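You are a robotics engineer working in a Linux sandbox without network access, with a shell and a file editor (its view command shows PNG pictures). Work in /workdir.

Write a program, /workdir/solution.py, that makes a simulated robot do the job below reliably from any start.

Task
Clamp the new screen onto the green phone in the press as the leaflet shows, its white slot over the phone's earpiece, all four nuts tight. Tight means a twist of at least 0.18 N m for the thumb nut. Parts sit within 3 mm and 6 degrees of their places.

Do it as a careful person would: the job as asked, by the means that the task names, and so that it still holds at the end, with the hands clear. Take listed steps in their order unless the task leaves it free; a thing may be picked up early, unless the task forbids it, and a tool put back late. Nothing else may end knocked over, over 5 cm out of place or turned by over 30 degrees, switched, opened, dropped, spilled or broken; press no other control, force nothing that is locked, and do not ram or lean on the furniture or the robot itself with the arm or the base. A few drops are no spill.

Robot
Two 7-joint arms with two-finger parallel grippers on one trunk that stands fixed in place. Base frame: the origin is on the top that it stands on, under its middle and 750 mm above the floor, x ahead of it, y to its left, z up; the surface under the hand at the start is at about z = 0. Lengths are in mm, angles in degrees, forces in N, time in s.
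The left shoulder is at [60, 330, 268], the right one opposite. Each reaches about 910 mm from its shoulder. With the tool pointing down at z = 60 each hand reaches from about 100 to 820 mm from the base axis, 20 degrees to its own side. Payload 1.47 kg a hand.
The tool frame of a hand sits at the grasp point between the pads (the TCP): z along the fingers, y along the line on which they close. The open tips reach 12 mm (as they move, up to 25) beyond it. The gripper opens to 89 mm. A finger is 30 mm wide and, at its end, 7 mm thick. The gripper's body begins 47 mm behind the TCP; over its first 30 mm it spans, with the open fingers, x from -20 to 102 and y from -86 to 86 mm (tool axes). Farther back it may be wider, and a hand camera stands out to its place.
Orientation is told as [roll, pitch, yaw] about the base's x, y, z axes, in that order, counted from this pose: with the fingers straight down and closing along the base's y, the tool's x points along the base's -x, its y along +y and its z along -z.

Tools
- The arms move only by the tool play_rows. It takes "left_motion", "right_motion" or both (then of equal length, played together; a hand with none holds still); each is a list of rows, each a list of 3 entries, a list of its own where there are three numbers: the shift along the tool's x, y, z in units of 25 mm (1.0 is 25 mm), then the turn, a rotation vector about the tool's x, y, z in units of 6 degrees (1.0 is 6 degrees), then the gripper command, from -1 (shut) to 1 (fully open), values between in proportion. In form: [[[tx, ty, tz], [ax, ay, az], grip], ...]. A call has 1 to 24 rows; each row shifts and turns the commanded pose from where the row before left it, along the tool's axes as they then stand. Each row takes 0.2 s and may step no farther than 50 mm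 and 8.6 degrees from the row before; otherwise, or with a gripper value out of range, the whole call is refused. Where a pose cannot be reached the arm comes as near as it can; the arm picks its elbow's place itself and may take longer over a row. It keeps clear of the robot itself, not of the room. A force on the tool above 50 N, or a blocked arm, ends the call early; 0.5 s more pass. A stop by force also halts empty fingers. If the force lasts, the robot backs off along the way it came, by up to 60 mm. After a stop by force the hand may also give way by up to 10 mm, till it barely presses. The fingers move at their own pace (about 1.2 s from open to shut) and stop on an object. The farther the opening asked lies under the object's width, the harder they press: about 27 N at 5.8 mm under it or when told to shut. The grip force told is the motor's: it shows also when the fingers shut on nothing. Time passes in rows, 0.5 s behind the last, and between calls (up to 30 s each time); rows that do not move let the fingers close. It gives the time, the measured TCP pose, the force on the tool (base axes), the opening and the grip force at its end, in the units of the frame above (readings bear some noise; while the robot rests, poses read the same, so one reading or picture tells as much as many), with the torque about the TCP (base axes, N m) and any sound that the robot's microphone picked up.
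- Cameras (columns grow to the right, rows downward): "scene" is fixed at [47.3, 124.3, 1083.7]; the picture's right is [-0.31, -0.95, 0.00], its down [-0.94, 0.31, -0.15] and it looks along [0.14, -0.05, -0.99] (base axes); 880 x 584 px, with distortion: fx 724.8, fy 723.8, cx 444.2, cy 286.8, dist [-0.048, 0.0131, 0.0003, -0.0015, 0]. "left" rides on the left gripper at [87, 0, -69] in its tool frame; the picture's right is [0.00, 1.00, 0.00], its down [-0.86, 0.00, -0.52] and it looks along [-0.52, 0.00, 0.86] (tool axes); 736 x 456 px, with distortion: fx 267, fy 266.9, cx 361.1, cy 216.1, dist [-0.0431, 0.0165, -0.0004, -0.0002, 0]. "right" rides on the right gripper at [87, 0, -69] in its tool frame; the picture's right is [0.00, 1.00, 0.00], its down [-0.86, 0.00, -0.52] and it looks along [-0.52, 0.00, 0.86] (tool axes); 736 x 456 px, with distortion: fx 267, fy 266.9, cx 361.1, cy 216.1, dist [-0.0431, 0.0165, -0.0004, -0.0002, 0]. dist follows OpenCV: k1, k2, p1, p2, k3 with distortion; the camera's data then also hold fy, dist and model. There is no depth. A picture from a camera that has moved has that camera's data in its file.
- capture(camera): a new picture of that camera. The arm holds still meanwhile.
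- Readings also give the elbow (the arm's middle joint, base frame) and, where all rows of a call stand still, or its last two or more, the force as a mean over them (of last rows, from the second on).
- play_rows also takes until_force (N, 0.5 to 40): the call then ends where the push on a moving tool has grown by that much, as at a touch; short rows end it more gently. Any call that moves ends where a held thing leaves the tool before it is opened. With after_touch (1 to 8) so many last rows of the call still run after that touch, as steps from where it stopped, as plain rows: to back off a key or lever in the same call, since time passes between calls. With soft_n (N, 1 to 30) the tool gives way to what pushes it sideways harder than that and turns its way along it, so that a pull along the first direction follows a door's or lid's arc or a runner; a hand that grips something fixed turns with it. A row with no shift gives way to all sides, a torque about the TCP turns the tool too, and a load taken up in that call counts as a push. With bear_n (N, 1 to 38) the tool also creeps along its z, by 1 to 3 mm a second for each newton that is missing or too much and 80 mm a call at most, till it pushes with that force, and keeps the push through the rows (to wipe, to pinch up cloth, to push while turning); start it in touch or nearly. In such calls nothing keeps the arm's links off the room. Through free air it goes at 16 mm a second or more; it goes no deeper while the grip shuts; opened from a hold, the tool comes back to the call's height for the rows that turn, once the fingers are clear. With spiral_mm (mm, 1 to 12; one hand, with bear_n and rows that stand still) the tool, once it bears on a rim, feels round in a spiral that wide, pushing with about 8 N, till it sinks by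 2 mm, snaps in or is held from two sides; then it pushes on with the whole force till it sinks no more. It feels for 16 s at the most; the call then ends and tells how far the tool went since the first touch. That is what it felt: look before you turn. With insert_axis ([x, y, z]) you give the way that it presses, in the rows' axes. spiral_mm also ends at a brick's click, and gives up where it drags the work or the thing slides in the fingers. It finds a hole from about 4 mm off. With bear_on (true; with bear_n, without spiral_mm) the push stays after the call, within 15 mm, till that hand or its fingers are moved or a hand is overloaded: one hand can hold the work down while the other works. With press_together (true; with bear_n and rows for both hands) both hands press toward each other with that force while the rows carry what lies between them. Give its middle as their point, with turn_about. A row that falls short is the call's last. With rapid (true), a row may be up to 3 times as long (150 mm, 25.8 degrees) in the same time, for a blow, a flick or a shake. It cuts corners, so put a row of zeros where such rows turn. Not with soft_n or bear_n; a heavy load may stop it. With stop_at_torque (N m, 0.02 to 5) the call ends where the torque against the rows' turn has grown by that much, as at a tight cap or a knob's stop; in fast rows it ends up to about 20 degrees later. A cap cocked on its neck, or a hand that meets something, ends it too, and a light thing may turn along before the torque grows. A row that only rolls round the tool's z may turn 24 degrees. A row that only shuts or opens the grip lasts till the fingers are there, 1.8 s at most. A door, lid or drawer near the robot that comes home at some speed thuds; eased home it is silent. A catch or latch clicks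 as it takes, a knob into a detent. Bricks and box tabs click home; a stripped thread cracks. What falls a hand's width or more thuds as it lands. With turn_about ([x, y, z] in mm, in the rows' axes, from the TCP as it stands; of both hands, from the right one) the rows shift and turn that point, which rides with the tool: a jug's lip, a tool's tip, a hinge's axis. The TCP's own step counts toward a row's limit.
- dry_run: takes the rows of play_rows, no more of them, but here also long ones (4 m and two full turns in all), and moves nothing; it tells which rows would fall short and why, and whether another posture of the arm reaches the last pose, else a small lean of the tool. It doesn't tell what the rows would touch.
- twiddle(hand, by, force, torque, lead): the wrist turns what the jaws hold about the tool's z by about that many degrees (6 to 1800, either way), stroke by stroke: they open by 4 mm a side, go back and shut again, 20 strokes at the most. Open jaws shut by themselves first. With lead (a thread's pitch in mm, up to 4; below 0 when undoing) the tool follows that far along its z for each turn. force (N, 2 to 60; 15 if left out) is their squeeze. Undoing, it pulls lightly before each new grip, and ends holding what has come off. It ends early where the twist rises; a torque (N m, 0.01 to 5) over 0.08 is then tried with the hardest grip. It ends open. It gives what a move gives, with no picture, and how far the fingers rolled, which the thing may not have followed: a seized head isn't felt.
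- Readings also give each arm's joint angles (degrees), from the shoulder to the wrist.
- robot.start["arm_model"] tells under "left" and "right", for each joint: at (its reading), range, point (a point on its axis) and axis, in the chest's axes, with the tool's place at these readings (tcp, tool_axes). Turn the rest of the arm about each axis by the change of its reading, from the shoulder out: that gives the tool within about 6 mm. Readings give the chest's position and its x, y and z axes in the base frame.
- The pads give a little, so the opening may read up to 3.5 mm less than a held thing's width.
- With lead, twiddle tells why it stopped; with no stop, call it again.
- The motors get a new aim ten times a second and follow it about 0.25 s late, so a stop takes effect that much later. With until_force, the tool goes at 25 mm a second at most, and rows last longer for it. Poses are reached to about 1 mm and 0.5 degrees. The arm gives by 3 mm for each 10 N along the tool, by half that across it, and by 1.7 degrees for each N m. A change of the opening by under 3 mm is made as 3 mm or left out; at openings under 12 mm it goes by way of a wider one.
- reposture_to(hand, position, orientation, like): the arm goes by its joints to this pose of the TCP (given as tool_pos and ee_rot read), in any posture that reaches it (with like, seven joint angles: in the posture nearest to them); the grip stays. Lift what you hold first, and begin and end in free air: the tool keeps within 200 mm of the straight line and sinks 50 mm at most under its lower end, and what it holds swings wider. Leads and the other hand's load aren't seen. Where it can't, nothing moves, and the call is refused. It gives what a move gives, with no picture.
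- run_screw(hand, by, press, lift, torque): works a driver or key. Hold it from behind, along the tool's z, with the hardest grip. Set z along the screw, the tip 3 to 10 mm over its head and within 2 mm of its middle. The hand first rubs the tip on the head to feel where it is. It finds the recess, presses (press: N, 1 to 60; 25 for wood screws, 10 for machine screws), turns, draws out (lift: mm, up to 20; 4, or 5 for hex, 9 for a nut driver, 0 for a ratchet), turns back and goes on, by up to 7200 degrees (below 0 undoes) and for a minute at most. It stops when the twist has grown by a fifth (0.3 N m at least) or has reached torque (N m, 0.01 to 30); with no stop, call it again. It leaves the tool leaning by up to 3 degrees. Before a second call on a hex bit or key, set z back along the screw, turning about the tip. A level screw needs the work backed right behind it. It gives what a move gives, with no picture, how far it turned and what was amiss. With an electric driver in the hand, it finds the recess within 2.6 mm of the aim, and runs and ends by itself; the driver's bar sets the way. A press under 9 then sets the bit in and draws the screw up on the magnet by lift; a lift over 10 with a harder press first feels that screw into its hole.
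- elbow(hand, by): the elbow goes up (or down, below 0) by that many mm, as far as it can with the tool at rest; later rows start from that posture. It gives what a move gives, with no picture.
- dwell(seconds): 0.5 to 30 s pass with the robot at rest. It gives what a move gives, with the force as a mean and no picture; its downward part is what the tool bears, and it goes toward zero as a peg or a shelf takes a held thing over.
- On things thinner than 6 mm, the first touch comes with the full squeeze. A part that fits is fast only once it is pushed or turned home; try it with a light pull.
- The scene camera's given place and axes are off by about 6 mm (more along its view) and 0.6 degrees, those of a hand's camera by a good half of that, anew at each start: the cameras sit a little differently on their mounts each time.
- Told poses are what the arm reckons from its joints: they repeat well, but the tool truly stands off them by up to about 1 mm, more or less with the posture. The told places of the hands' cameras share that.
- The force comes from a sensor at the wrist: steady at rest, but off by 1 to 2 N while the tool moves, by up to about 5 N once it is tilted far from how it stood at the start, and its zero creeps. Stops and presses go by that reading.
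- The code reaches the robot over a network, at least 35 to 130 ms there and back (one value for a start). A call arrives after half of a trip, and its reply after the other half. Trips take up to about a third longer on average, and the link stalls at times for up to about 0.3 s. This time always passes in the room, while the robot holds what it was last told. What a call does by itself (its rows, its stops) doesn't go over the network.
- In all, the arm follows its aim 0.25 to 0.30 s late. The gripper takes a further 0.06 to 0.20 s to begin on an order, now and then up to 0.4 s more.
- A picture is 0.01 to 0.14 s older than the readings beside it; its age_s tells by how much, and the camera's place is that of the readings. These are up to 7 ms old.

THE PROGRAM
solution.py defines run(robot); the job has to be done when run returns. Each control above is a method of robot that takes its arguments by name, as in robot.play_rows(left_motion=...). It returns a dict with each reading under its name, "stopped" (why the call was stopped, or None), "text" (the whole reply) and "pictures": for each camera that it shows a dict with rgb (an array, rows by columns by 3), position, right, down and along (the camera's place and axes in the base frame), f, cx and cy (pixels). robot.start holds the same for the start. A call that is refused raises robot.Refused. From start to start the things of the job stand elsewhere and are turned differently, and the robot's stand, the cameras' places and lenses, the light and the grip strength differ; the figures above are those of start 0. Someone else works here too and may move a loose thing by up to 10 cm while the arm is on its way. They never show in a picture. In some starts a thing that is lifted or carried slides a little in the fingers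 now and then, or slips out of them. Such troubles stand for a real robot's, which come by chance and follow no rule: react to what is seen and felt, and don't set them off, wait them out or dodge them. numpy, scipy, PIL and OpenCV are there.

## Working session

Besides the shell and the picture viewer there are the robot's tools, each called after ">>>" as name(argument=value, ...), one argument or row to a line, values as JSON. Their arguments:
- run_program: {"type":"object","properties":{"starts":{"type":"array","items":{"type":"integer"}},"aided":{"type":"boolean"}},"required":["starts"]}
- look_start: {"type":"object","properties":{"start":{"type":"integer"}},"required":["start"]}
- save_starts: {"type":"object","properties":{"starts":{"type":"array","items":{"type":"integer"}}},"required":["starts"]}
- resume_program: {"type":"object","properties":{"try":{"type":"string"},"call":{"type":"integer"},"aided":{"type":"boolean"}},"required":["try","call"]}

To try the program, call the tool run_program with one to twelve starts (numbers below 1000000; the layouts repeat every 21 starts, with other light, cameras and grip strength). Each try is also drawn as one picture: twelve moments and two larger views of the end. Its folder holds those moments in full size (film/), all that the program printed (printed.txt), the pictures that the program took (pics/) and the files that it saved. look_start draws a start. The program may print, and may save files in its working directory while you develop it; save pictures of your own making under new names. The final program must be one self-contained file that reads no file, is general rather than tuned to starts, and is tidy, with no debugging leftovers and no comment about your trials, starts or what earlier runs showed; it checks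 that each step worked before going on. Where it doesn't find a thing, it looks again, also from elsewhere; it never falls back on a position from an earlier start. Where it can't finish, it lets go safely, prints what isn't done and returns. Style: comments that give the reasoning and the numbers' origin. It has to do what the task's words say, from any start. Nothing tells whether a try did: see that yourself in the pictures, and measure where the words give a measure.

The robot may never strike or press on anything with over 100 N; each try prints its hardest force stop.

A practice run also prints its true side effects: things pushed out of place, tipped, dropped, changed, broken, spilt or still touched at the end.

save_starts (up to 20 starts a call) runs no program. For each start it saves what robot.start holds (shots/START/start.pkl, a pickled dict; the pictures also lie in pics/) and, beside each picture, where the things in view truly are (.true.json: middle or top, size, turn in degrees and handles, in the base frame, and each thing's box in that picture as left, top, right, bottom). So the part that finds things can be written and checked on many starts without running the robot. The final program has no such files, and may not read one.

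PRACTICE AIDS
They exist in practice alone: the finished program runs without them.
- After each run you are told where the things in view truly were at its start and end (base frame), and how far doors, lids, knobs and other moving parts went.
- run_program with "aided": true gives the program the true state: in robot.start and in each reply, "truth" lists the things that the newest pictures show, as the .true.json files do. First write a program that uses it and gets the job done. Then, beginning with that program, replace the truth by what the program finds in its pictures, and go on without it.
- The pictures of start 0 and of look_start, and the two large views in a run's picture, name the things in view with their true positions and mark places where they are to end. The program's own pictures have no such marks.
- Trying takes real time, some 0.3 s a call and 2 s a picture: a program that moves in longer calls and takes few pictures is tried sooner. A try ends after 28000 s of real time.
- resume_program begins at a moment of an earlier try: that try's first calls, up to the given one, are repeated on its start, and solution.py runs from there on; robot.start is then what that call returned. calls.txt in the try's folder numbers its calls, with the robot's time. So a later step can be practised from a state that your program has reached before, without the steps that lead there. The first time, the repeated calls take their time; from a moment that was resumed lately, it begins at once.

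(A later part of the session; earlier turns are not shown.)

```bash
cd /workdir && cat src/h_bench.py src/i_planner.py
```

```text
# --------------------------------------------------------------------------------------
# The bench: what is where, as the hands' cameras show it.
# --------------------------------------------------------------------------------------

KIT = {'press': 1, 'stop': 4, 'pad': 1, 'phone': 1, 'screen': 1, 'plate': 1, 'bar': 2, 'washer': 4, 'nut': 4}
ROUND = range(0, 360, 30)
# The leaflet's steps in their order. Each seat is (x, y, z, the yaws that are right) on the press;
# each z is the one before plus that part's height, the screen lying sunk in the phone's rim.
SEATS = {
    'stop': [(*peg, BASE_TOP, (90 * k,)) for k, peg in enumerate(PEGS)],
    'pad': [(0, 0, BASE_TOP, (0, 180))],
    'phone': [(0, 0, 20.0, (0, 180))],
    'screen': [(0, 0, 26.0, (0, 180))],
    'plate': [(0, 0, 28.0, (0, 180))],
    'bar': [(x, 0, 38.0, (90, 270)) for x in (40, -40)],
    'washer': [(*stud, 50.0, ROUND) for stud in STUDS],
    'nut': [(*stud, 54.0, ROUND) for stud in STUDS],
}
# Where the cameras look straight down from for a survey, as (x, y, the tool's yaw), 420 mm up.
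# Together they show all that the arms reach, most of it from three sides or more.
SURVEY = {'right': ((330, -20, -90), (380, -330, -90), (300, -170, 180), (370, -170, 0)),
          'left': ((330, 20, 90), (380, 330, 90), (300, 560, 180), (330, 200, 180), (370, 500, 0))}


def overhead(x, y, yaw, z):
    """The tool's pose that has its camera look straight down from that place."""
    return upright(x, y, yaw, z) @ DOWN @ turn(y=31) @ shift(*-place_of(CAMERA))


class Bench:
    def __init__(self, robot):
        readings = dict(robot.start)
        self.arms = [Arm(robot, side, readings) for side in ('right', 'left')]
        for arm, other in zip(self.arms, self.arms[::-1]):
            # From the other arm's shoulder and elbow, which bulge, the robot keeps some 35 mm more.
            arm.strangers = np.r_[POLE, np.c_[other.links.balls(other.rest_posture)[0], RADII + 35 * (np.arange(len(RADII)) > 2)]]
        feet = [(FOOT, shift(*column)) for column in COLUMNS]
        self.fixed = self.own_body = stamp(np.zeros(CELLS.shape[:2], np.float32), [(MAST, np.eye(4)), *feet])
        self.foreign = np.full_like(self.fixed, TALL)
        self.parts, self.lost, self.unseen, self.press = [], [], (), None
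        self.supports, self.rail_yaw, self.surveys = {}, 0.0, 0

    def heights(self, *without):
        return stamp(self.fixed, [*self.supports.values(), *self.others(*without)])

    def room(self, *without):
        return Room(self.heights(*without))

    def others(self, *parts):
        return [part.thing for part in self.parts if part not in parts]

    def seated(self, kind):
        return [part for part in self.parts if part.kind == kind and part.seat is not None]

    def loose(self, kind):
        return [part for part in self.parts if part.kind == kind and part.seat is None]

    def goals(self, kind):
        """The free seats of a kind, as (seat, pose) for every pose in which a part is right there."""
        if kind == 'screen':
            # It goes into the phone's rim; the slot and the earpiece are both at their part's +x end.
            return [(0, raised(phone.pose, SEATS['screen'][0][2] - SEATS['phone'][0][2])) for phone in self.seated('phone')]
        taken = [part.seat for part in self.seated(kind)]
        return [(seat, self.press.pose @ upright(x, y, yaw, z)) for seat, (x, y, z, yaws) in enumerate(SEATS[kind])
                for yaw in yaws if seat not in taken]

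    def use(self, arm):
        """Gets the other arm out of this one's way."""
        for other in self.arms:
            if other is not arm:
                other.park(self.room())

    def seat_of(self, kind, pose):
        """The free seat that a part at this pose sits in, by the task's 3 mm and 6 degrees; or None."""
        for seat, goal in self.goals(kind):
            x, y, z, *tilt, yaw = untwist(inverse(goal) @ pose)
            if (np.hypot(x, y) < 3 and -2.5 < z < 2.5 + THREAD * (kind == 'nut') and norm(tilt) < 4
                    and abs(yaw) < (16 if kind in ('washer', 'nut') else 6)):
                return seat
        return None

    def goal_under(self, part):
        """The goal that a part of the stack lies askew over, on the stops and between the studs; or None."""
        for _, goal in self.goals(part.kind) if part.kind in STACK else ():
            x, y, _, *tilt, yaw = untwist(inverse(goal) @ part.pose)
            if abs(x) < 45 and abs(y) < 17 and part.pose[2, 3] < ENTRY[part.kind] + 5 and norm(tilt) < 20 and abs(yaw) < 20:
                return goal
        return None

    def survey_views(self):
        """Views of the whole table; each survey takes them from somewhat other places than the one before."""
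        room, views, offset = self.room(), [], 40 * (self.surveys % 3)
        self.surveys += 1
        for arm in sorted(self.arms, key=lambda arm: arm.parked):
            self.use(arm)
            arm.set_opening(OPEN)
            goals = [overhead(x + offset / 2, y - offset * arm.outward, yaw, 420) for x, y, yaw in SURVEY[arm.side]]
            for goal, posture in zip(goals, arm.links.postures(goals, arm.strangers)[0]):
                with contextlib.suppress(OutOfReach):
                    arm.travel(goal, posture, room)
                    views.append(arm.look())
        return views

    def look_around(self, point, arms=None, height=150):
        """Views of a place from three sides, by the arm that gets nearest to being straight over it."""
        room, offers = self.room(), []
        shifts = lattice((-60, 0, 60, 120), (-120, -60, 0, 60, 120), (0, 70, 190))
        for arm in arms or self.arms:
            stations = []
            for side in (0, 120, 240):
                tools = np.array([upright(point[0] + x, point[1] + y, side + yaw, height + z) @ DOWN
                                  for x, y, z in shifts for yaw in (-30, 30)])
                # A view may be taken from farther off, so it needn't come as near to the other arm as a grasp may.
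                postures, strains = arm.links.postures(tools, arm.strangers + (0, 0, 0, 25))
                costs = np.where(room.clearance(tools, OPEN) > 30, 2 * strains, np.inf)
                costs += norm(tools[:, :3, 3] - (*point[:2], height)) / 25
                stations.append((costs.min(), tools[costs.argmin()], postures[costs.argmin()]))
            offers.append((sum(min(cost, 100) for cost, _, _ in stations) + 2 * arm.parked, arm, stations))
        _, arm, stations = min(offers, key=lambda offer: offer[0])
        self.use(arm)
        arm.set_opening(OPEN)
        views = []
        for cost, tool, posture in sorted(stations, key=lambda station: station[2][6]):
            with contextlib.suppress(OutOfReach):
                if cost < np.inf:
                    arm.travel(tool, posture, room)
                    views.append(arm.look())
        return views

    def first_survey(self):
        """Finds the kit and calibrates the cameras on it."""
        for arm in self.arms:
            arm.attempt(at_least(arm.aim, TALL + 75))
        views, mounts = [], [arm.mount for arm in self.arms]
        for _ in range(2):
            views += self.survey_views()
            for mount in mounts:
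                learn_wood(mount, [view for view in views if view.mount is mount])
            # The large parts show even through uncalibrated cameras, and calibrate them for the small ones.
            large = choose(candidates(('press', 'pad', 'phone', 'screen', 'plate', 'bar'), views), KIT)
            calibrate(mounts, views, large, (8, 6, 4, 3, 2, 1.5))
            found = calibrate(mounts, views, choose(candidates(KIT, views), KIT), (3, 2, 1.5))
            note('FOUND', len(found))
            if len(found) == sum(KIT.values()):
                break
        self.parts = [Part(kind, pose) for kind, pose in found]
        self.unseen = [kind for kind in KIT if len(self.loose(kind)) < KIT[kind]]
        if not self.loose('press'):
            raise Setback('the press base is nowhere to be seen')
        self.press = self.loose('press')[0]
        self.map_table(views)
        # From far off, a camera's place can't well be told from its tilt; close views of the press settle that.
        for arm in sorted(self.arms, key=lambda arm: arm.parked):
            views += self.look_around(place_of(self.press.pose), [arm], 115)
        for part, (_, pose) in zip(self.parts, calibrate(mounts, views, found, (8, 6, 4, 3, 2, 1.5))):
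            part.pose = pose

    def map_table(self, views=()):
        """Maps all that stands on the table besides the kit."""
        # The stand and the rail are wood themselves; they are known by what lies on them, and remembered.
        for screen in (part for part in self.loose('screen') if on_support('screen', part.pose)):
            self.supports.setdefault('stand', (STAND, raised(screen.pose, -screen.pose[2, 3])))
        washers = np.array([place_of(part.pose) for part in self.loose('washer') if on_support('washer', part.pose)])
        if len(washers) > 1 and 'rail' not in self.supports:
            along = np.linalg.svd(washers - washers.mean(0))[2][0]
            self.rail_yaw = np.degrees(np.arctan2(along[1], along[0]))
            self.supports['rail'] = RAIL, upright(*washers.mean(0)[:2], self.rail_yaw)
        if views:
            # What a later survey shows more than the first is only a part that isn't where it was.
            self.foreign = np.minimum(self.foreign, carve(views, self.others()))
        self.fixed = np.where(self.own_body > 0, self.own_body, wall_up(open_ends(lean_leaflets(wary(self.foreign, self.others())))))

    def lose(self, part):
        """Notes that a part is somewhere near its pose, and has to be searched for."""
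        self.parts.remove(part)
        self.lost.append(part)

    def is_ours(self, kind, point):
        """What stood at a place besides the kit from the first is another's, unless the first survey missed a part."""
        near = norm(CELLS[..., :2] - point) < WIDTH[kind] / 2
        return near.any() and np.median(self.foreign[near & (self.own_body == 0)].tolist() or 0) < (STUD_TOP if kind in self.unseen else 1)

    def sightings(self, kind, views, box, count):
        """Where the views show a part of that kind besides the known ones, as (grade, pose), best first."""
        name, others = COLOUR[kind], self.others()
        press = [part.thing for part in self.parts if part is self.press or part.seat is not None]
        alike = [part.thing for part in self.parts if COLOUR[part.kind] == name and (part.seat is None or name != 'grey')]
        for view in views:
            view.seek_colour(kind, press)
        # It lies on the table or on something known, but not on a peg or a stud.
        tops = stamp(np.zeros_like(self.fixed), others)
        ground = sample(ndimage.grey_opening(tops, 7), cells_of(grid(box, CELL))[..., ::-1], smooth=cv2.INTER_NEAREST)
        top = top_view(views, ['sought'], box, CELL, ground + HEIGHT[kind] / 2, alike)['sought']
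        places = [spot for spot in spots(top, 1 - top, box, CELL, SIZES[name]) if self.is_ours(kind, spot[1:3])][:count]
        if kind in FLAT:
            # One that hangs on the studs, or stands on its edge against them, shows best at half their height.
            top = top_view(views, ['sought'], box, CELL, 35.0, alike)['sought']
            places += [spot for spot in spots(top, 1 - top, box, CELL, (SIZES[name][0], 16))
                       if norm(spot[1:3] - place_of(self.press.pose)[:2]) < 130][:1]
        found = []
        for _, x, y, yaw in places:
            levels = np.percentile(tops[norm(CELLS[..., :2] - (x, y)) < WIDTH[kind] / 2], (10, 50, 90), method='nearest').round(1)
            levels = {*levels, *(level for level in LEVELS.get(kind, ()) if level > levels[0])}
            found.append(fit_fallen(kind, [upright(x, y, yaw, level) for level in sorted(levels)], views, others, alike))
        for _, goal in {seat: (seat, goal) for seat, goal in self.goals(kind)}.values():
            for lift in (0, 4, 8) if kind in ('washer', 'nut') else (0,):
                pose, edges = fit_facing(kind, raised(goal, lift), best_views(views, goal), others, (1, 1, 2, 0, 0, 2))
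                found.append((0.9 * edges * credit(kind, pose, best_views(views, goal), others), pose))
        note('sightings', *(np.r_[grade, place_of(pose), lean_of(pose) * np.sign(pose[2, 2])] for grade, pose in sorted(found, key=lambda entry: -entry[0])[:3]))
        return sorted(found, key=lambda entry: -entry[0])

    def look_for(self, part, point):
        """Whether a lost part is found round that point. Of a part that is there, 0.6 to 0.9 of the
        edges show in their places; of one that isn't, up to 0.3 by chance."""
        for _ in range(2):
            box = np.repeat(point[:2], 2) + (-170, 170, -170, 170)
            views = self.look_around(point)
            # Whatever befell the part may have moved the press too, and with it all that sits on it.
            if self.is_gone(self.press, views, 0.25):
                self.find_press()
            grade, pose = next(iter(self.sightings(part.kind, views, box, 5) if views else ()), (0, None))
            if not 0.25 < grade < 0.65 or norm(place_of(pose)[:2] - point[:2]) < 50:
                break
            point = place_of(pose)
        if grade > 0.5:
            part.pose, part.seat, part.snug, part.fast = pose, self.seat_of(part.kind, pose), False, False
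            self.parts.append(part)
            note('REFOUND', part.kind, place_of(pose), np.degrees(np.arccos(pose[2, 2])), part.seat, grade, truth(self.arms[self.arms[0].parked], part.kind, place_of(pose)))
            self.check_neighbours(part, views)
        return grade > 0.5

    def is_gone(self, part, views, least):
        """Whether the views show a good share of a part's place, but less than that share of its edges there."""
        others = self.others(part)
        return (any(Sight(view, *part.thing, others).share > 0.4 for view in views)
                and fit_edges(part.kind, part.pose, views, others, (1, 1, 0, 0, 0, 1))[1] < least)

    def check_neighbours(self, fallen, views):
        """A part that falls may knock the loose ones near it aside."""
        for part in [part for part in self.parts if part not in (fallen, self.press) and part.seat is None]:
            if norm(place_of(part.pose) - place_of(fallen.pose)) < 130 and self.is_gone(part, views, 0.45):
                note('neighbour', part.kind)
                self.lose(part)

    def search(self, part):
        """Finds a part again: round where it was last, if that is known, and then all over the table."""
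        if part.pose is not None and self.look_for(part, place_of(part.pose)):
            return self.map_table()
        views = self.survey_views()
        for grade, pose in self.sightings(part.kind, views, TABLE, 10)[:3]:
            if grade > 0.05 and self.look_for(part, place_of(pose)):
                return self.map_table(views)
        raise Setback(f'a {part.kind} is nowhere to be seen')

    def follow(self, part, view, whole=False):
        """Measures a part anew in a close view, and makes sure that it is still there. Close by the fingers and
        in their shade fewer of its edges show; which way round it lies can only be told from the whole of it."""
        spin = 0 if part.kind in ('nut', 'washer') and lean_of(part.pose) < 4 else 3
        pose, agree = fit_edges(part.kind, part.pose, [view], self.others(part), (2, 2, 0, 0, 0, spin), CLOSE)
        facing = heading(part.kind, pose, [view]) if whole else 0
        note('follow', untwist(inverse(part.pose) @ pose)[[0, 1, 5]], agree, facing)
        if agree < (0.45 if whole else 0.33) or apart(pose, part.pose)[0] > 6 or facing < -1:
            raise Setback(f'the {part.kind} is not where it was')
        part.pose = pose

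    def move_press(self, pose):
        motion = pose @ inverse(self.press.pose)
        for part in self.parts:
            if part is self.press or part.seat is not None:
                part.pose = motion @ part.pose

    def follow_press(self, view):
        """Measures the press anew, by its own edges and by those of the stops, which sit on it without play."""
        before = self.press.pose
        members = [(part, inverse(before) @ part.pose) for part in (self.press, *self.seated('stop'))]
        sights = [Sight(view, SHAPES[part.kind], part.pose, self.others(part)) for part, _ in members]
        pose = before @ twist(adjust(sights, lambda x: [(before @ twist(x) @ place, None) for _, place in members],
                                     (2, 2, 0.7, 0, 0, 1.5), CLOSE))
        agree = np.average([agreement([sight], pose @ place) for sight, (_, place) in zip(sights, members)],
                           weights=[len(sight.points) + 1e-6 for sight in sights])
        note('press', untwist(inverse(before) @ pose)[[0, 1, 5]], pose[2, 3], agree)
        if agree < 0.25:
            raise PressMoved('the press is not where it was')
        # The press stands on the table: what it seems to be off that is an error of distance along the view.
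        along = view.pose[:3, 2]
        self.move_press(frame(-pose[2, 3] * along / along[2]) @ pose)

    def press_in(self, views):
        """Where the views show the press, as (pose, agreement). What sits on it hides its own colour, so it
        is taken for a patch of any of the kit's colours. Its two ends are alike, so the lesser turn is taken."""
        before = self.press.pose
        box = np.repeat(place_of(before)[:2], 2) + (-250, 250, -250, 250)
        top = top_view(views, ('wood', 'grey', 'yellow', 'red', 'blue'), box, CELL, BASE_TOP)
        wood, fits = top.pop('wood'), [(before, 0.0)]
        for _, x, y, yaw in spots(np.minimum(sum(top.values()), 1), wood, box, CELL, SIZES['teal'])[:3]:
            pose = min((upright(x, y, yaw + half) for half in (0, 180)), key=lambda pose: apart(pose, before)[1])
            load = [(SHAPES[part.kind], pose @ inverse(before) @ part.pose) for part in self.parts if part.seat is not None]
            fits.append(fit_hopping('press', pose, views, load, (3, 3, 0, 0, 0, 4), 4))
        return max(fits, key=lambda fit: fit[1])

    def find_press(self):
        """Finds the press again: from over where it was, or else in a survey of the table."""
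        pose, agree = self.press_in(self.look_around(place_of(self.press.pose), height=220))
        if agree < 0.5:
            pose, agree = self.press_in(self.survey_views())
        note('PRESS', place_of(pose), agree)
        if agree > 0.4:
            self.move_press(pose)


class Planner:
    """Chooses the next part's trip: right to its seat, or by way of the table where no hand can make that."""

    def __init__(self, bench):
        self.bench, self.failures = bench, collections.Counter()

    def handicap(self, key):
        """A plan that has failed comes last, and that arm's others at the same spot are suspect too."""
        return 10 * self.failures[key] + 1.5 * sum(count for other, count in self.failures.items() if other[:2] == key[:2])

    def direct_plans(self, part, pose=None):
        """The plans that take a part, from where it is or from `pose`, right to a seat."""
        bench, taken = self.bench, part if pose is None else Part(part.kind, pose)
        room, goals = bench.room(part), [(seat, pose, 0) for seat, pose in bench.goals(part.kind)]
        return [plan for arm in bench.arms for plan in pair_up(
            arm, taken, pick_options(arm, taken, room, bench.rail_yaw, plain=True), lambda grasp: goals, room, True)]

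    def way_for(self, plan):
        return find_way(plan, self.bench.room(plan.part))

    def first_workable(self, plans, limit=np.inf, also=lambda plan: True):
        plans = sorted((plan._replace(cost=plan.cost + self.handicap(plan.key)) for plan in plans), key=lambda plan: plan.cost)
        return next((plan for plan in plans[:16] if plan.cost < limit and also(plan) and self.way_for(plan)), None)

    def table_plans(self, part, picks, away_from=(), as_it_is=True):
        """For one free spot after the other, the plans that lay the part down there."""
        bench = self.bench
        heights = stamp(bench.heights(part), away_from)
        room, shoulders = Room(heights), [arm.links.shoulder for arm in bench.arms]
        for x, y in itertools.islice(free_spots(part.kind, heights, part.pose, bench.press.pose, shoulders), 16):
            def goals_for(grasp, x=x, y=y):
                goals = [(None, upright(x, y, yaw) @ pose, cost) for pose, cost in layings(part, grasp, as_it_is) for yaw in ROUND]
                poses = np.reshape([pose for _, pose, _ in goals], (-1, 4, 4))
                return itertools.compress(goals, room.headroom(room.wide, underside(part.kind), poses)
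                                          >= room.headroom(0 * heights, underside(part.kind), poses) - 1)
            yield [plan for arm in picks for plan in pair_up(arm, part, picks[arm], goals_for, room, False)]

    def any_picks(self, part, room, limit=np.inf, as_it_is=True):
        """For each arm its few best grasps, plain or not, by which the part can be laid down."""
        picks = {}
        for arm in self.bench.arms:
            offers = ((pick.cost + self.handicap(pick.key) + min((cost for _, cost in layings(part, pick.grasp, as_it_is)), default=np.inf), pick)
                      for pick in pick_options(arm, part, room, self.bench.rail_yaw, plain=False))
            picks[arm] = [pick for cost, pick in sorted(offers, key=lambda offer: offer[0]) if cost < limit][:8]
        return picks

    def relay_plan(self, part, limit, away_from=(), as_it_is=True):
        """A plan that lays a part down where a hand can take it on to its seat at less than that cost."""
        @functools.lru_cache(maxsize=None)
        def leads_on(x, y, yaw):
            return any(onward.cost < limit for onward in self.direct_plans(part, upright(x, y, yaw)))

        def useful(plan):
            return limit == np.inf or tipped(part.pose) or leads_on(*plan.goal[:2, 3].round(), round(yaw_of(plan.goal)))
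        picks = self.any_picks(part, self.bench.room(part), limit + 1, as_it_is)
        found = (self.first_workable(plans, limit + 2, useful) for plans in self.table_plans(part, picks, away_from, as_it_is))
        return next(filter(None, found), None) if any(picks.values()) else None

    def clearing_plan(self, part):
        """A plan that moves a neighbour without which a part could be grasped."""
        for other in self.bench.parts:
            # The screen and the washers are thin, and better left on their stand and their rail.
            if (other is not part and other.seat is None and other.kind not in ('press', 'screen', 'washer')
                    and apart(other.pose, part.pose)[0] < 160):
                if any(self.any_picks(part, self.bench.room(part, other), 7).values()):
                    plan = self.relay_plan(other, np.inf, [(Shape().solid(prism(disc(220), 0, 1)), part.pose)])
                    if plan:
                        return plan
        return None

    def easiest(self, parts):
        """The easiest way to get on with one of these parts. Costs under 4 are those of relaxed postures with room to spare."""
        direct = [plan for part in parts for plan in self.direct_plans(part)]
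        for limit in (4, 7, 12):
            yield self.first_workable(direct, limit)
            for part in parts:
                # A tipped part is turned over; only where there is no room for that is it first moved as it lies.
                if tipped(part.pose):
                    yield self.relay_plan(part, limit + 3, as_it_is=False)
                if part.relays < (1 if tipped(part.pose) else 2) and (limit > 4 or not tipped(part.pose)) or limit == 12:
                    yield self.relay_plan(part, limit - 0.5)
            for part in parts if limit == 7 and not direct else ():
                yield self.clearing_plan(part)
        yield self.first_workable(direct)
        for part in parts:
            yield self.relay_plan(part, np.inf, as_it_is=False)

    def choose(self, kind):
        """The next trip for that kind, or None. A part that has fallen on something comes first: it may be in the way."""
        parts = self.bench.loose(kind)
        astray = [part for part in parts if lowest_point(kind, part.pose) > 3 and not on_support(kind, part.pose)]
        return next(filter(None, itertools.chain(self.easiest(astray), self.easiest(parts))), None)
```

```bash
cd /workdir && cat src/j_errand.py
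```

```text
# --------------------------------------------------------------------------------------
# One part's trip.
# --------------------------------------------------------------------------------------

class Errand:
    """Fetches a part by a plan and sets it down. `held` is the part's pose in the tool frame."""

    def __init__(self, planner, plan):
        self.planner, self.bench, self.plan = planner, planner.bench, plan
        self.arm, self.part, self.kind, self.width = plan.arm, plan.part, plan.part.kind, plan.grasp.width
        self.held, self.way = inverse(plan.grasp.tool), None

    @property
    def in_hand(self):
        """The pads give, so a part reads up to 3.5 mm narrow; empty fingers go on to 8 mm under it."""
        return self.width - 4.5 < self.arm.opening < self.plan.grasp.span + 2.5 and self.arm.asked < self.width

    @property
    def goal(self):
        """The plan's goal, as the press was last seen."""
        if self.plan.seat is None:
            return self.plan.goal
        return min((pose for seat, pose in self.bench.goals(self.kind) if seat == self.plan.seat),
                   key=lambda pose: apart(pose, self.plan.goal)[1])

    def tool_for(self, pose, lift=0.0):
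        return raised(pose, lift) @ inverse(self.held)

    def height_left(self):
        return (self.arm.pose @ self.held)[2, 3] - self.goal[2, 3]

    def run(self):
        try:
            self.fetch()
            self.carry()
            self.set_down()
        except OutOfReach:
            raise
        except Setback:
            self.abandon()
            self.bench.lose(self.part)
            raise

    def fetch(self):
        bench, arm, part, onset = self.bench, self.arm, self.part, self.plan.grasp.onset
        bench.use(arm)
        arm.set_opening(self.plan.opening)
        arm.travel(backed(part.pose @ onset, HOVER), self.plan.posture, bench.room())
        bench.follow(part, arm.look(), whole=True)
        self.way = self.planner.way_for(self.plan)
        if self.way is None or not arm.can_follow([part.pose @ onset, *self.way, self.tool_for(self.goal)]):
            raise OutOfReach(f'the {arm.side} arm could not carry the {self.kind} that way')
        arm.move(backed(part.pose @ onset, 24))
        bench.follow(part, arm.look())
        arm.move(part.pose @ onset, step=4, until_force=6)
        if self.plan.grasp.bearing:
            self.pinch_up()
        else:
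            arm.set_opening(self.width - 8)
        note('grip', arm.opening - self.width, arm.reading('wrist_force'))
        if not self.in_hand:
            raise Setback(f'the fingers did not get hold of the {self.kind}')
        if self.plan.seat is not None:
            # Closing has pushed the part to the middle, so its place in the hand is measured now.
            view = arm.look()
            part.pose = frame(view.tool[:3, 1] * -(inverse(view.tool) @ part.pose @ self.plan.grasp.tool)[1, 3]) @ part.pose
            bench.follow(part, view)
            self.held = inverse(view.tool) @ part.pose

    def pinch_up(self):
        """The tool's height is known to a millimetre, which is too little for a thin part on a flat top.
        So the tips bear on the top while they close."""
        arm = self.arm
        arm.set_opening(self.width + 4)
        arm.press([arm.aim] * 8, 6)
        arm.asked = self.width - 8
        arm.press([arm.aim] * 5, 6)

    def check_grip(self):
        if not self.in_hand:
            raise Setback(f'the {self.kind} slipped out of the fingers')

    def look(self):
        """Measures the part in the fingers, and the press under it."""
        self.check_grip()
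        view = self.arm.look()
        pose, agree = fit_edges(self.kind, view.tool @ self.held, [view], (), (2, 2, 1, 4, 4, 2), (9, *CLOSE))
        slide = untwist(inverse(view.tool @ self.held) @ pose)
        note('held', slide, agree)
        # One view tells a part's place to about a mm, its height to two, and its tilt to two degrees.
        if agree < 0.25 or norm(slide[:2]) > 2.5 or abs(slide[2]) > 3 or norm(slide[3:5]) > 4:
            self.held = inverse(view.tool) @ pose
            raise Setback(f'the {self.kind} has slid in the fingers')
        if norm(slide[:2]) > 1.3:
            self.held = self.held @ shift(*slide[:2])
        self.part.pose = view.tool @ self.held
        self.bench.follow_press(view)

    def carry(self):
        self.arm.move(*self.way)
        self.check_grip()
        if self.plan.seat is not None:
            self.look()

    def lower(self, height, force, step):
        """Goes down to that height over the goal, or till something touches; tells how much height is left.

        A stop takes a quarter of a second to act, and adds 4 N for each mm of the rows' length.
        """
        self.arm.attempt(self.tool_for(self.goal, height), step=step, until_force=force)
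        note('down', untwist(inverse(self.goal) @ self.arm.pose @ self.held)[:3], self.arm.reading('wrist_force'), bool(self.arm.readings['stopped']))
        self.check_grip()
        return self.height_left()

    def feel_round(self, force, width):
        self.arm.press([self.arm.aim] * 2, force, spiral_mm=width)
        note('spiral', untwist(inverse(self.goal) @ self.arm.pose @ self.held)[:3], self.arm.readings['stopped'])

    def line_up(self):
        """Holds the part just over where it will meet the press; tells how high that is over its seat."""
        entry = ENTRY[self.kind] - SEATS[self.kind][0][2]
        self.arm.move(self.tool_for(self.goal, entry + 5), step=15)
        self.look()
        self.arm.move(self.tool_for(self.goal, entry + 1.5))
        return entry

    def drop_in(self):
        """The stops' chamfers lead a flat part in; once past them, it may drop the rest."""
        entry, gap = self.line_up(), drop_gap(self.kind)
        return any(self.lower(gap or -1.5, force, 3) < gap + 2.5 for force in (5, 10, 15)) or self.height_left() < entry - 4

    def slip_on(self):
        """The pegs and studs end in a narrow tip of 2 mm, and a part often lands on the step under it. Pushed
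        hard there, it would tilt in the fingers and jam; so it comes down gently and feels round for the way."""
        entry, gap = self.line_up(), drop_gap(self.kind)
        past, home = entry - 6, gap + 4
        for force, width in ((3, 2), (4, 3), (6, 4), (0, 0)):
            if self.height_left() < past + 1 or self.lower(past, 2, 0.7) < past + 1:
                self.lower(gap or -1.5, 5, 1.5)
            if self.height_left() < home:
                return True
            if force:
                self.feel_round(force + 2 * (self.kind != 'washer'), width)
        return False

    def screw_on(self):
        """Sets a nut on its stud and runs it down by five turns, which is not quite home: one nut alone would tip its bar up."""
        for again in range(3):
            self.line_up()
            if self.lower(THREAD - 4, 2, 0.7) > THREAD + 0.7 or again:
                self.feel_round(3, 2)
            place = place_of(inverse(self.goal) @ self.arm.pose @ self.held)
            if norm(place[:2]) < 2.5 and place[2] > THREAD - 5 and catch_thread(self.arm, self.held) and self.in_hand:
                self.part.pose = raised(self.goal, THREAD - 1 - turn_nut(self.arm, 1800, SNUG, 20)[0] * PITCH / 360)
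                return True
        return False

    def set_down(self):
        bench, arm, part, seat = self.bench, self.arm, self.part, self.plan.seat
        righted = seat is None and (tipped(part.pose) or lean_of(self.goal) > 1)
        if seat is None:
            self.lower(-1.5, 4, 3)
            part.pose, part.relays = raised(self.goal, -lowest_point(self.kind, self.goal)), part.relays + 1
        elif not {'nut': self.screw_on, 'stop': self.slip_on, 'bar': self.slip_on, 'washer': self.slip_on}.get(self.kind, self.drop_in)():
            raise Setback(f'the {self.kind} does not go into its place')
        elif self.kind != 'nut':
            part.pose = self.goal
        self.withdraw()
        if righted:
            return bench.lose(part)
        view = arm.look()
        if seat is not None:
            bench.follow_press(view)
            pose, agree = fit_edges(self.kind, part.pose, [view], bench.others(part), (1.5, 1.5, 1.5, 2, 2, 2), CLOSE)
            note('placed', untwist(inverse(part.pose) @ pose), agree)
            if agree < 0.45 or bench.seat_of(self.kind, pose) != seat:
                raise Setback(f'the {self.kind} does not sit in its place')
        if seat is None or self.kind == 'phone':
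            bench.follow(part, view, whole=True)
        part.seat = seat

    def withdraw(self):
        """Lets go and draws back; near the other arm, the robot may stop the hand short."""
        self.arm.set_opening(max(self.arm.asked, self.arm.opening + 10 if self.in_hand else self.width + 10))
        self.arm.attempt(backed(self.arm.aim, HOVER))

    def abandon(self):
        """Lays a part that is still held on the table, lets go and gets the hand clear."""
        planner, arm, part = self.planner, self.arm, self.part
        arm.aim = arm.pose
        if self.in_hand:
            height = OVER_STUDS if apart(arm.aim, self.bench.press.pose)[0] < 200 else CARRY
            free = arm.attempt(raised(arm.aim, max(height - (arm.aim @ self.held)[2, 3], 0)), step=3, until_force=12)
            part.pose = arm.aim @ self.held
            grasp = self.plan.grasp._replace(tool=inverse(self.held), onset=inverse(self.held))
            picks = {arm: [Pick(0, (), grasp, self.width, arm.joints)]}
            plan = next(filter(None, map(planner.first_workable, planner.table_plans(part, picks))), None) if free else None
            note('LAY DOWN', plan and place_of(plan.goal))
            if plan:
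                arm.attempt(*planner.way_for(plan))
            if self.in_hand:
                arm.attempt(raised(arm.aim, -5 - lowest_point(self.kind, arm.aim @ self.held)), step=3, until_force=4)
        if arm.asked < self.width:
            part.pose = arm.pose @ self.held
        self.withdraw()
```

```bash
cd /workdir && cat src/k_job.py dev/tail.py
```

```text
# --------------------------------------------------------------------------------------
# The screen, the nuts, and the job as a whole.
# --------------------------------------------------------------------------------------

# A nut's twist in N m. Running free it takes up to 0.05, and from SNUG on it clamps. The task asks for 0.18, and TIGHT
# is a good tenth more; much more can't be asked, as the pads of a weak grip slide from 2 x 0.5 x 16 N x 14 mm on.
SNUG, TIGHT, AMPLE = 0.09, 0.205, 0.3
# Two small circles and back to their middle.
RUB = (*disc(6, sides=10), *disc(6, sides=10), (0, 0), (0, 0), (0, 0))


def hover_over(bench, tools, opening, onward=np.eye(4)):
    """Takes the handiest arm to 40 mm behind one of these tool poses, from which it can also make the
    onward motion; gives the arm and that pose."""
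    offers = []
    for arm in bench.arms if len(tools) else ():
        postures, strains = arm.approaches(tools)
        moved, reached = arm.links.solve(onward @ tools, postures, 8)
        strains = np.maximum(strains, np.where(reached, arm.links.strain(moved, arm.strangers), np.inf))
        offers += [(strain + 2 * arm.parked + abs(posture[6] - arm.joints[6]) / 300, k, arm, posture)
                   for k, (posture, strain) in enumerate(zip(postures, strains)) if strain < np.inf]
    for _, k, arm, posture in sorted(offers, key=lambda offer: offer[0])[::2][:4]:
        with contextlib.suppress(OutOfReach):
            bench.use(arm)
            arm.set_opening(opening)
            arm.travel(backed(tools[k], 40), posture, bench.room())
            return arm, tools[k]
    raise OutOfReach('no hand gets there')


def drag(bench, part, spot, motion, then=()):
    """The fingertips bear on a part's top at a spot, and draw it through a level motion and then through
    some small shifts. It follows only roughly, and has to be looked for."""
    room, (gap, yaws) = bench.room(part), (30, (90, -90)) if part.kind in FLAT else (6, ROUND)
    tools = np.array([upright(*spot[:2], yaw_of(part.pose) + yaw, spot[2]) @ DOWN @ shift(z=-tip_reach(gap)) for yaw in yaws])
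    ways = np.array([[blend(tool, motion @ tool, share) for share in (0, 0.5, 1)] for tool in tools])
    arm, tool = hover_over(bench, tools[[room.clearance(way, gap, closely=True).min() > -12 for way in ways]], gap, motion)
    arm.attempt(raised(tool, -3), step=3, until_force=2)
    arm.press([arm.aim] * 4, 5)
    note('DRAG', part.kind, spot, place_of(motion @ tool) - place_of(tool), yaw_of(motion), untwist(inverse(tool) @ arm.pose)[2], truth(arm, part.kind))
    arm.press([blend(arm.aim, motion @ arm.aim, share) for share in np.linspace(0, 1, 24)], 5)
    if then:
        arm.press([arm.aim @ shift(*at) for at in then], 3)
    note('dragged', place_of(arm.pose), arm.reading('wrist_force'), truth(arm, part.kind), truth(arm, 'screen'))
    arm.attempt(backed(arm.aim, 40))
    part.pose = motion @ part.pose
    bench.lose(part)


def slide_clear(bench, part):
    """A part that leans on something, or lies close by it, offers the pads too little of its sides.
    It is drawn onto bare wood, a flat one by its lower half."""
    corners = apply(part.pose, np.concatenate(SHAPES[part.kind].corners))
    spot = (*corners.mean(0)[:2], corners[:, 2].max())
    if part.kind in FLAT and not tipped(part.pose):
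        spot = apply(part.pose, (*-unit(part.pose[2, :2]) * min(lean_of(part.pose), WIDTH[part.kind] / 5), HEIGHT[part.kind]))
    for slide in slides(part.kind, part.pose, bench.room(part))[:6]:
        with contextlib.suppress(OutOfReach):
            return drag(bench, part, spot, slide)
    raise Setback(f'the {part.kind} can be neither grasped nor slid clear')


def push_home(bench, part, goal):
    """Draws a part that lies askew on the stops over its seat, where it drops in. The fingertips take the end
    that is farther off, but stay within the stops, so as not to tip it up."""
    part.pushes += 1
    level = upright(*place_of(part.pose)[:2], yaw_of(part.pose), goal[2, 3])
    end = max(((x, 0, 0) for x in (28, -28)), key=lambda end: norm(apply(goal, end) - apply(level, end)) + apply(part.pose, end)[2])
    spot = apply(part.pose, (apply(inverse(level) @ goal, end)[0], 0, HEIGHT[part.kind]))
    # The part lags behind the fingers by a tenth to a quarter.
    drag(bench, part, spot, blend(level, goal, 1.2) @ inverse(level), RUB)


def settle_screen(bench, screen):
    """The phone's rim leaves the screen half a millimetre a side, so it often lands with an edge on
    the rim. The fingertips bear lightly on it and rub it round in small circles till it has dropped in."""
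    phone = bench.seated('phone')[0]
    glass = raised(phone.pose, HEIGHT['phone'])
    arm, on_glass = hover_over(bench, np.array([glass @ turn(z=yaw) @ DOWN @ shift(z=-tip_reach(30)) for yaw in (0, 180)]), 30)
    arm.move(raised(on_glass, 5))
    arm.press([arm.aim] * 6, 3)
    note('touch', untwist(inverse(on_glass) @ arm.pose)[2])
    for _ in range(2):
        arm.press([arm.aim @ shift(*at) for at in RUB], 3)
        note('rubbed', untwist(inverse(on_glass) @ arm.pose)[2])
    arm.attempt(backed(arm.aim, HOVER))
    view = arm.look()
    bench.follow_press(view)
    goal = raised(phone.pose, SEATS['screen'][0][2] - SEATS['phone'][0][2])
    pose, agree = fit_edges('screen', goal, [view], bench.others(screen, phone), (1.5, 1.5, 1, 1, 1, 2), CLOSE)
    note('settled', untwist(inverse(goal) @ pose), agree, heading('screen', pose, [view]))
    if agree < 0.45 or apart(pose, goal)[0] > 3 or apart(pose, goal)[1] > 3 or heading('screen', pose, [view]) < -1:
        bench.lose(screen)
        raise Setback('the screen does not sit in the phone')
    screen.pose, screen.fast = goal, True


def catch_thread(arm, held):
    """Turns a nut that is held on its stud's end under a light push, and tells by a light pull whether it has caught."""
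    nut, stroke = arm.aim @ held, 150
    back = max(stroke - arm.roll_left(), 0)
    angles = np.r_[np.linspace(0, back, int(back / 7.5) + 1), np.linspace(back, back - stroke, 21)]
    arm.press([nut @ turn(z=angle) @ inverse(held) for angle in angles], 2)
    seated = arm.aim
    caught = not arm.attempt(backed(seated, 5), step=0.7, until_force=6) and 'force' in (arm.readings['stopped'] or '')
    note('CATCH', back, bool(caught), (seated @ held)[2, 3], (arm.pose @ held)[2, 3], arm.reading('wrist_force'))
    return caught and arm.attempt(seated)


def turn_nut(arm, most, torque, pace):
    """Turns the nut between the fingers down, stroke by stroke and at `pace` degrees a row, till its twist reaches
    the torque or by `most` degrees. Tells how far it turned, and whether the twist stopped it."""
    (x, y, z), turned, stopped = place_of(arm.aim), 0.0, None
    while not stopped and turned < most - 10:
        stroke = min(most - turned, 24 * pace, 170)
        arm.set_opening(WIDTH['nut'] + 10)
        # Near the wrist's limit the robot swings its elbow about instead, so a stroke ends well short of it.
        arm.roll(min(arm.roll_left() - stroke - 80, 0), 20)
        # The fingers follow the nut down its thread.
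        arm.attempt(upright(x, y, yaw_of(arm.aim @ DOWN), z - turned * PITCH / 360) @ DOWN)
        slack = arm.reading('torque')[2]
        arm.set_opening(WIDTH['nut'] - 8)
        if abs(arm.opening - WIDTH['nut']) > 4.5:
            break
        # The stop goes by the torque's growth, so what the closing fingers twist the other way is made up for.
        start, against = arm.pose, max(slack - arm.reading('torque')[2], 0)
        stopped = arm.roll(stroke, pace, stop_at_torque=torque + against)
        turned += untwist(inverse(start) @ arm.pose)[5] if stopped else stroke
        note('stroke', torque, turned, bool(stopped), arm.reading('torque')[2], arm.opening, arm.reading('wrist_force'), arm.pose[2, 3] - tip_reach(28), arm.joints[[2, 3, 6]])
    return turned, 'torque grew' in (stopped or '')


def tighten(bench, nut):
    """Turns a nut snug, or tight once all four are snug: clamped at one corner only, the stack would creep
    out sideways and wedge a stop up. It has proved tight once it takes the twist without turning to speak
    of, and only for as long as no other nut turns, which may ease it."""
    grips = np.array([upright(0, 0, yaw, TIPS['nut'] + 1.5) @ DOWN @ shift(z=-tip_reach(WIDTH['nut'])) for yaw in ROUND])
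    tools = nut.pose @ grips
    arm, tool = hover_over(bench, tools[bench.room(nut).fits(tools, WIDTH['nut'], 6, tight=True)], WIDTH['nut'] + 12)
    grip, view, home = inverse(nut.pose) @ tool, arm.look(), SEATS['nut'][0][2]
    bench.follow_press(view)
    pose, agree = max((fit_edges('nut', raised(nut.pose, home + lift - nut.pose[2, 3]), [view], bench.others(nut), (1, 1, 2, 0, 0, 0), CLOSE)
                       for lift in (0, 3, 6)), key=lambda fit: fit[1])
    note('NUT', nut.seat, untwist(inverse(nut.pose) @ pose)[:2], pose[2, 3], agree)
    aside = (place_of(pose) - place_of(nut.pose))[:2]
    if agree < 0.45 or norm(aside) > 5:
        bench.lose(nut)
        raise Setback('a nut is not on its stud')
    # Tightening drags the press about, and from this near the nut shows that more surely than the base does.
    if norm(aside) > 1.5:
        bench.move_press(shift(*aside) @ bench.press.pose)
    nut.pose = raised(nut.pose, max(pose[2, 3], home) - nut.pose[2, 3])
    arm.move(nut.pose @ grip, step=5, until_force=6)
    if nut.pose[2, 3] > home + THREAD - 2.5:
        arm.set_opening(WIDTH['nut'] - 8)
        catch_thread(arm, inverse(grip))
    final = all(other.snug for other in bench.seated('nut'))
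    if final:
        # From snug to tight is about a third of a turn.
        turned, firm = turn_nut(arm, 360, TIGHT, 4)
        # A reserve of some 0.04 N m, as far as the pads hold: after a stop the wrist springs back a little.
        turn_nut(arm, 24 * firm, AMPLE, 3)
    else:
        # Up to two turns more than its height asks for, which is known to 2 mm.
        turned, firm = turn_nut(arm, (nut.pose[2, 3] - home) / PITCH * 360 + 720, SNUG, 7)
    arm.set_opening(WIDTH['nut'] + 12)
    arm.attempt(backed(arm.aim, 40))
    for other in bench.seated('nut') if turned > 30 else ():
        other.fast = False
    nut.snug = firm and (turned > 30 or nut.pose[2, 3] < home + 4)
    if not nut.snug:
        raise Setback('a nut does not get tight on its washer')
    nut.fast = final and turned <= 30


def push_down(bench, stop):
    """The fingertips bear on a stop's socket, and tell by their height whether it is down on the base."""
    stop.pushes += 1
    if stop.pushes % 4 == 0:
        bench.lose(stop)
        raise Setback('a stop does not sit on its peg')
    # The tips keep to the socket's outer corner, clear of the stack.
    tools = np.array([stop.pose @ upright(3, 3, yaw, HEIGHT['stop']) @ DOWN @ shift(z=-tip_reach(6)) for yaw in ROUND])
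    arm, tool = hover_over(bench, tools[bench.room(stop).fits(tools, 4, 1, tight=True)], 6)
    arm.attempt(raised(tool, -3), step=3, until_force=2)
    arm.press([arm.aim] * 10, 10 * (stop.pushes % 4))
    stop.fast = abs(arm.pose[2, 3] - tool[2, 3]) < 2
    note('PUSH DOWN', stop.seat, arm.pose[2, 3] - tool[2, 3], arm.reading('wrist_force'))
    arm.attempt(backed(arm.aim, 40))


def check_stops(bench):
    """Nothing holds the stops down, so they are looked over once more when all else is done. Of one that
    sits right, 0.65 to 0.95 of the edges show in their places."""
    views = bench.look_around(place_of(bench.press.pose), height=130)
    for view in views:
        bench.follow_press(view)
    for stop in bench.seated('stop') if views else ():
        pose, agree = max((fit_edges('stop', raised(stop.pose, lift), views, bench.others(stop), (1.5, 1.5, 1.5, 2, 2, 2), CLOSE)
                           for lift in (0, 4, 8)), key=lambda fit: fit[1])
        note('STOP CHECK', stop.seat, untwist(inverse(stop.pose) @ pose), agree)
        stop.fast = stop.fast or agree > 0.6 and abs(pose[2, 3] - stop.pose[2, 3]) < 1.8 and lean_of(pose) < 4
    for stop in bench.seated('stop'):
        if not stop.fast:
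            push_down(bench, stop)


class Job:
    """Goes by what the bench shows, so that after any setback it simply takes the next step again."""

    def __init__(self, robot):
        self.bench = Bench(robot)
        self.planner = Planner(self.bench)
        # The seats run round the press, so this order of the nuts is crosswise.
        self.crosswise = itertools.cycle((0, 2, 1, 3))

    def undone(self):
        """What is left to do, in the leaflet's order, as (kind, whether it still has to be put on)."""
        for kind in SEATS:
            seated = self.bench.seated(kind)
            yield from [(kind, True)] * (KIT[kind] - len(seated))
            yield from ((kind, False) for part in seated if kind in ('screen', 'nut') and not part.fast)
        yield from (('stop', False) for stop in self.bench.seated('stop') if not stop.fast)

    def put_on(self, kind):
        if not self.bench.loose(kind):
            return self.bench.search(Part(kind, None))
        for part in self.bench.loose(kind):
            stubborn, part.stubborn, goal = part.stubborn, False, self.bench.goal_under(part)
            # The pads can hardly get at the screen's edges while it lies on the phone.
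            if goal is not None and (stubborn or kind == 'screen' and part.pushes % 3 < 2):
                return push_home(self.bench, part, goal)
            if stubborn:
                return slide_clear(self.bench, part)
        plan = self.planner.choose(kind)
        if plan is None:
            # It may also lie otherwise than it seemed to.
            part.stubborn = True
            self.bench.lose(part)
            raise Setback(f'no hand can take the {kind}')
        note('PLAN', plan.part.kind, plan.arm.side, place_of(plan.part.pose), plan.seat, plan.cost, lean_of(plan.part.pose @ plan.grasp.onset), lean_of(plan.goal @ plan.grasp.tool), plan.posture)
        was_propped = propped(kind, plan.part.pose)
        try:
            return Errand(self.planner, plan).run()
        except Setback:
            self.planner.failures[plan.key] += 1
            plan.part.stubborn = was_propped and propped(kind, plan.part.pose)
            raise

    def step(self):
        bench = self.bench
        note('SNAP', snap(bench))
        if bench.press is None:
            bench.first_survey()
        elif bench.lost:
            bench.search(bench.lost.pop())
        else:
            kind, missing = next(self.undone())
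            if missing:
                self.put_on(kind)
            elif kind == 'screen':
                settle_screen(bench, bench.seated('screen')[0])
            elif kind == 'stop':
                check_stops(bench)
            else:
                nuts = {nut.seat: nut for nut in bench.seated('nut')}
                tighten(bench, next(nuts[seat] for seat in self.crosswise if not nuts[seat].fast))

    def work(self):
        """Works till all is done, or till 45 steps in a row have brought it no nearer; tells the last trouble."""
        least, idle, trouble = np.inf, 0, None
        while any(self.undone()) and idle < 45:
            try:
                try:
                    self.step()
                except PressMoved:
                    self.bench.find_press()
                    raise
            except Setback as setback:
                note('SETBACK', setback)
                trouble, idle = setback, idle + 1
            left = sum(1 + missing for _, missing in self.undone())
            least, idle = min(left, least), 0 if left < least else idle + 1
        return trouble

    def clear_hands(self):
        for arm in sorted(self.bench.arms, key=lambda arm: arm.parked):
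            if arm.reading('finger_force') > 5:
                arm.attempt(raised(arm.aim, -arm.aim[2, 3]), step=3, until_force=4)
                arm.set_opening(arm.opening + 10)
            with contextlib.suppress(OutOfReach):
                arm.park(self.bench.room())


def run(robot):
    job = Job(robot)
    try:
        trouble = job.work()
    except Exception as error:  # Whatever it is, the hands still have to let go and get clear.
        note('Error', trace())
        trouble = error
    job.clear_hands()
    left = collections.Counter(f'{kind} {"to put on" if missing else "to make fast"}' for kind, missing in job.undone())
    print(f'Not done ({trouble}): ' + ', '.join(f'{count} {what}' for what, count in left.items()) if left
          else 'The screen is clamped on the phone, and all four nuts are tight.')
    note('DONE' if not left else 'GAVE UP')


# ---- development only: logging ----
import pickle as _pickle, time as _time, traceback as _tb
_LOG = []
def _fmt(v):
    if isinstance(v, (np.ndarray, list, tuple)):
        return '[' + ' '.join(_fmt(x) for x in v) + ']'
    if isinstance(v, (float, np.floating)):
        return ('%.2f' if abs(v) < 1 else '%.1f' if abs(v) < 20 else '%.0f') % v
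    return str(v)[:110]
_NOTES = []
def note(*a):
    _NOTES.append('%d ' % (len(_LOG) + _BASE) + ' '.join(_fmt(v) for v in a))
def truth(arm, name, near=None):
    ts = [t for t in arm.readings.get('truth', []) if (' ' + name) in t['name'] or name == t['name']]
    if near is not None: ts = sorted(ts, key=lambda t: norm(np.array(t['centre']) - near))[:1]
    return [(t['centre'], t.get('tilt'), t['foot_top_z'][0]) for t in ts]
def trace():
    _NOTES.append(_tb.format_exc()); return ''

def _strip(r):
    r = dict(r)
    if r.get('pictures'):
        r['pictures'] = {c: {k: v for k, v in p.items() if k != 'rgb'} for c, p in r['pictures'].items()}
    return r
class _Rec:
    def __init__(s, robot):
        s._r, s.start, s.Refused = robot, robot.start, robot.Refused
    def __getattr__(s, name):
        def f(**k):
            try:
                r = getattr(s._r, name)(**k)
            except s.Refused as e:
                _LOG.append((name, k, str(e))); note('REFUSED', name, e); raise
            _LOG.append((name, k, _strip(r)))
            if r.get('sound') or 'sound' in r['text']: note('SOUND', r.get('sound'))
            if r.get('stopped') and 'changed by as much' not in r['stopped']: note('STOP', name, r['stopped'][15:] if r['stopped'].startswith('stopped in row') else r['stopped'])
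            return r
        return f
_SNAPS = {}
def snap(b):
    n = sum(not isinstance(l[2], str) for l in _LOG) + _BASE
    _SNAPS[n] = _pickle.dumps(dict(
        readings=_strip(b.arms[0].readings), fixed=__import__('zlib').compress(b.fixed.astype(np.float16).tobytes()), rail_yaw=b.rail_yaw, foreign=__import__('zlib').compress(b.foreign.astype(np.float16).tobytes()),
        parts=[dict(vars(p)) for p in b.parts], lost=[dict(vars(p)) for p in b.lost], supports={k: (v[0].corners, v[1]) for k, v in b.supports.items()},
        arms=[dict(mount=dict(vars(a.mount)), skew=a.skew, asked=a.asked, aim=a.aim, parked=a.parked) for a in b.arms]))
    return n
def unsnap(robot, data):
    d = _pickle.loads(data)
    robot.start = {**d['readings'], **{k: v for k, v in robot.start.items() if k != 'pictures'}}
    b = Bench(robot)
    b.fixed = np.frombuffer(__import__('zlib').decompress(d['fixed']), np.float16).astype(np.float32).reshape(-1,b.fixed.shape[1]);b.fixed=np.pad(b.fixed,((0,len(CELLS)-len(b.fixed)),(0,0)),constant_values=1000);b.foreign=np.frombuffer(__import__('zlib').decompress(d['foreign']),np.float16).astype(np.float32).reshape(b.fixed.shape) if 'foreign' in d else np.where(b.fixed>=1,np.minimum(b.fixed,TALL),0)*(b.own_body==0)
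    b.rail_yaw = d['rail_yaw']
    for v in d['parts']:
        b.parts.append(Part(v['kind'], v['pose'])); vars(b.parts[-1]).update(v)
    for v in d.get('lost', ()):
        b.lost.append(Part(v['kind'], v['pose'])); vars(b.lost[-1]).update(v)
    b.press = b.loose('press')[0]
    for k, (cs, pose) in d['supports'].items():
        b.supports[k] = (functools.reduce(Shape.solid, cs, Shape()), pose)
    for a, v in zip(b.arms, d['arms']):
        vars(a.mount).update(v.pop('mount')); vars(a).update(v)
    return b
_BASE, _DATA = 0, None
def assemble(bench):
    global Bench
    keep, Bench = Bench, lambda robot: bench
    _run(None)
#RESUME
_run = run
def run(robot):
    t = _time.process_time()
    try:
        _run(_Rec(robot)) if _DATA is None else resumed(unsnap(_Rec(robot), __import__('base64').b64decode(_DATA)))
    except Exception:
        _NOTES.append(_tb.format_exc()); print('CRASH', _tb.format_exc()[-150:])
    finally:
        if type(robot).__name__ != 'Replay':
            _pickle.dump((_strip(robot.start), _LOG), open('rec.pkl', 'wb'))
            _pickle.dump(_SNAPS, open('snaps.pkl', 'wb'))
            open('notes.txt', 'w').write('\n'.join(_NOTES) + '\ncpu %.0f\n' % (_time.process_time() - t))

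# ---- fault injection: INJECT = {kind: chance that a part's first carry drops it}
INJECT = {}
#INJECT
if INJECT:
    _carry, _rng, _dropped = Errand.carry, [None], collections.Counter()
    def _faulty(self):
        if _rng[0] is None: _rng[0] = np.random.default_rng(int(abs(self.part.pose[0, 3] * 1e6 + self.arm.readings['time_s'] * 1e3)) % 2**31)
        if (self.plan.seat is not None or 'late' not in INJECT) and _rng[0].random() < INJECT.get(self.kind, 0) and _dropped[id(self.part)] < INJECT.get('most', 1):
            _dropped[id(self.part)] += 1
            arm = self.arm; rows = arm.rows(self.way, 30.0, 8.0); k = int(_rng[0].integers(max(1, len(rows) + 1 - INJECT.get('late', 99)), len(rows) + 1))
            rows = rows[:k + 3] + [[[0, 0, 0], [0, 0, 0], 0]] * 2
            for j, row in enumerate(rows): row[2] = 2 * (self.width + 3 if j >= k - 1 else arm.asked) / OPEN - 1
            arm.play(rows); arm.aim = arm.pose; arm.play(arm.rows([arm.aim], 1, 1))
            note('DROP', self.kind, k, len(rows), place_of(arm.pose), truth(arm, self.kind, place_of(arm.pose)))
            self.check_grip()
        _carry(self)
    Errand.carry = _faulty
    if 'upto' in INJECT:
        _undone = Job.undone
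        Job.undone = lambda self: (u for u in _undone(self) if list(SEATS).index(u[0]) <= INJECT['upto'])
    if 'doubt' in INJECT:
        _check = check_stops
        def check_stops(bench):
            _check(bench)
            if not _dropped['doubt']:
                _dropped['doubt'] = 1
                push_down(bench, bench.seated('stop')[len(_LOG) % 4])
```

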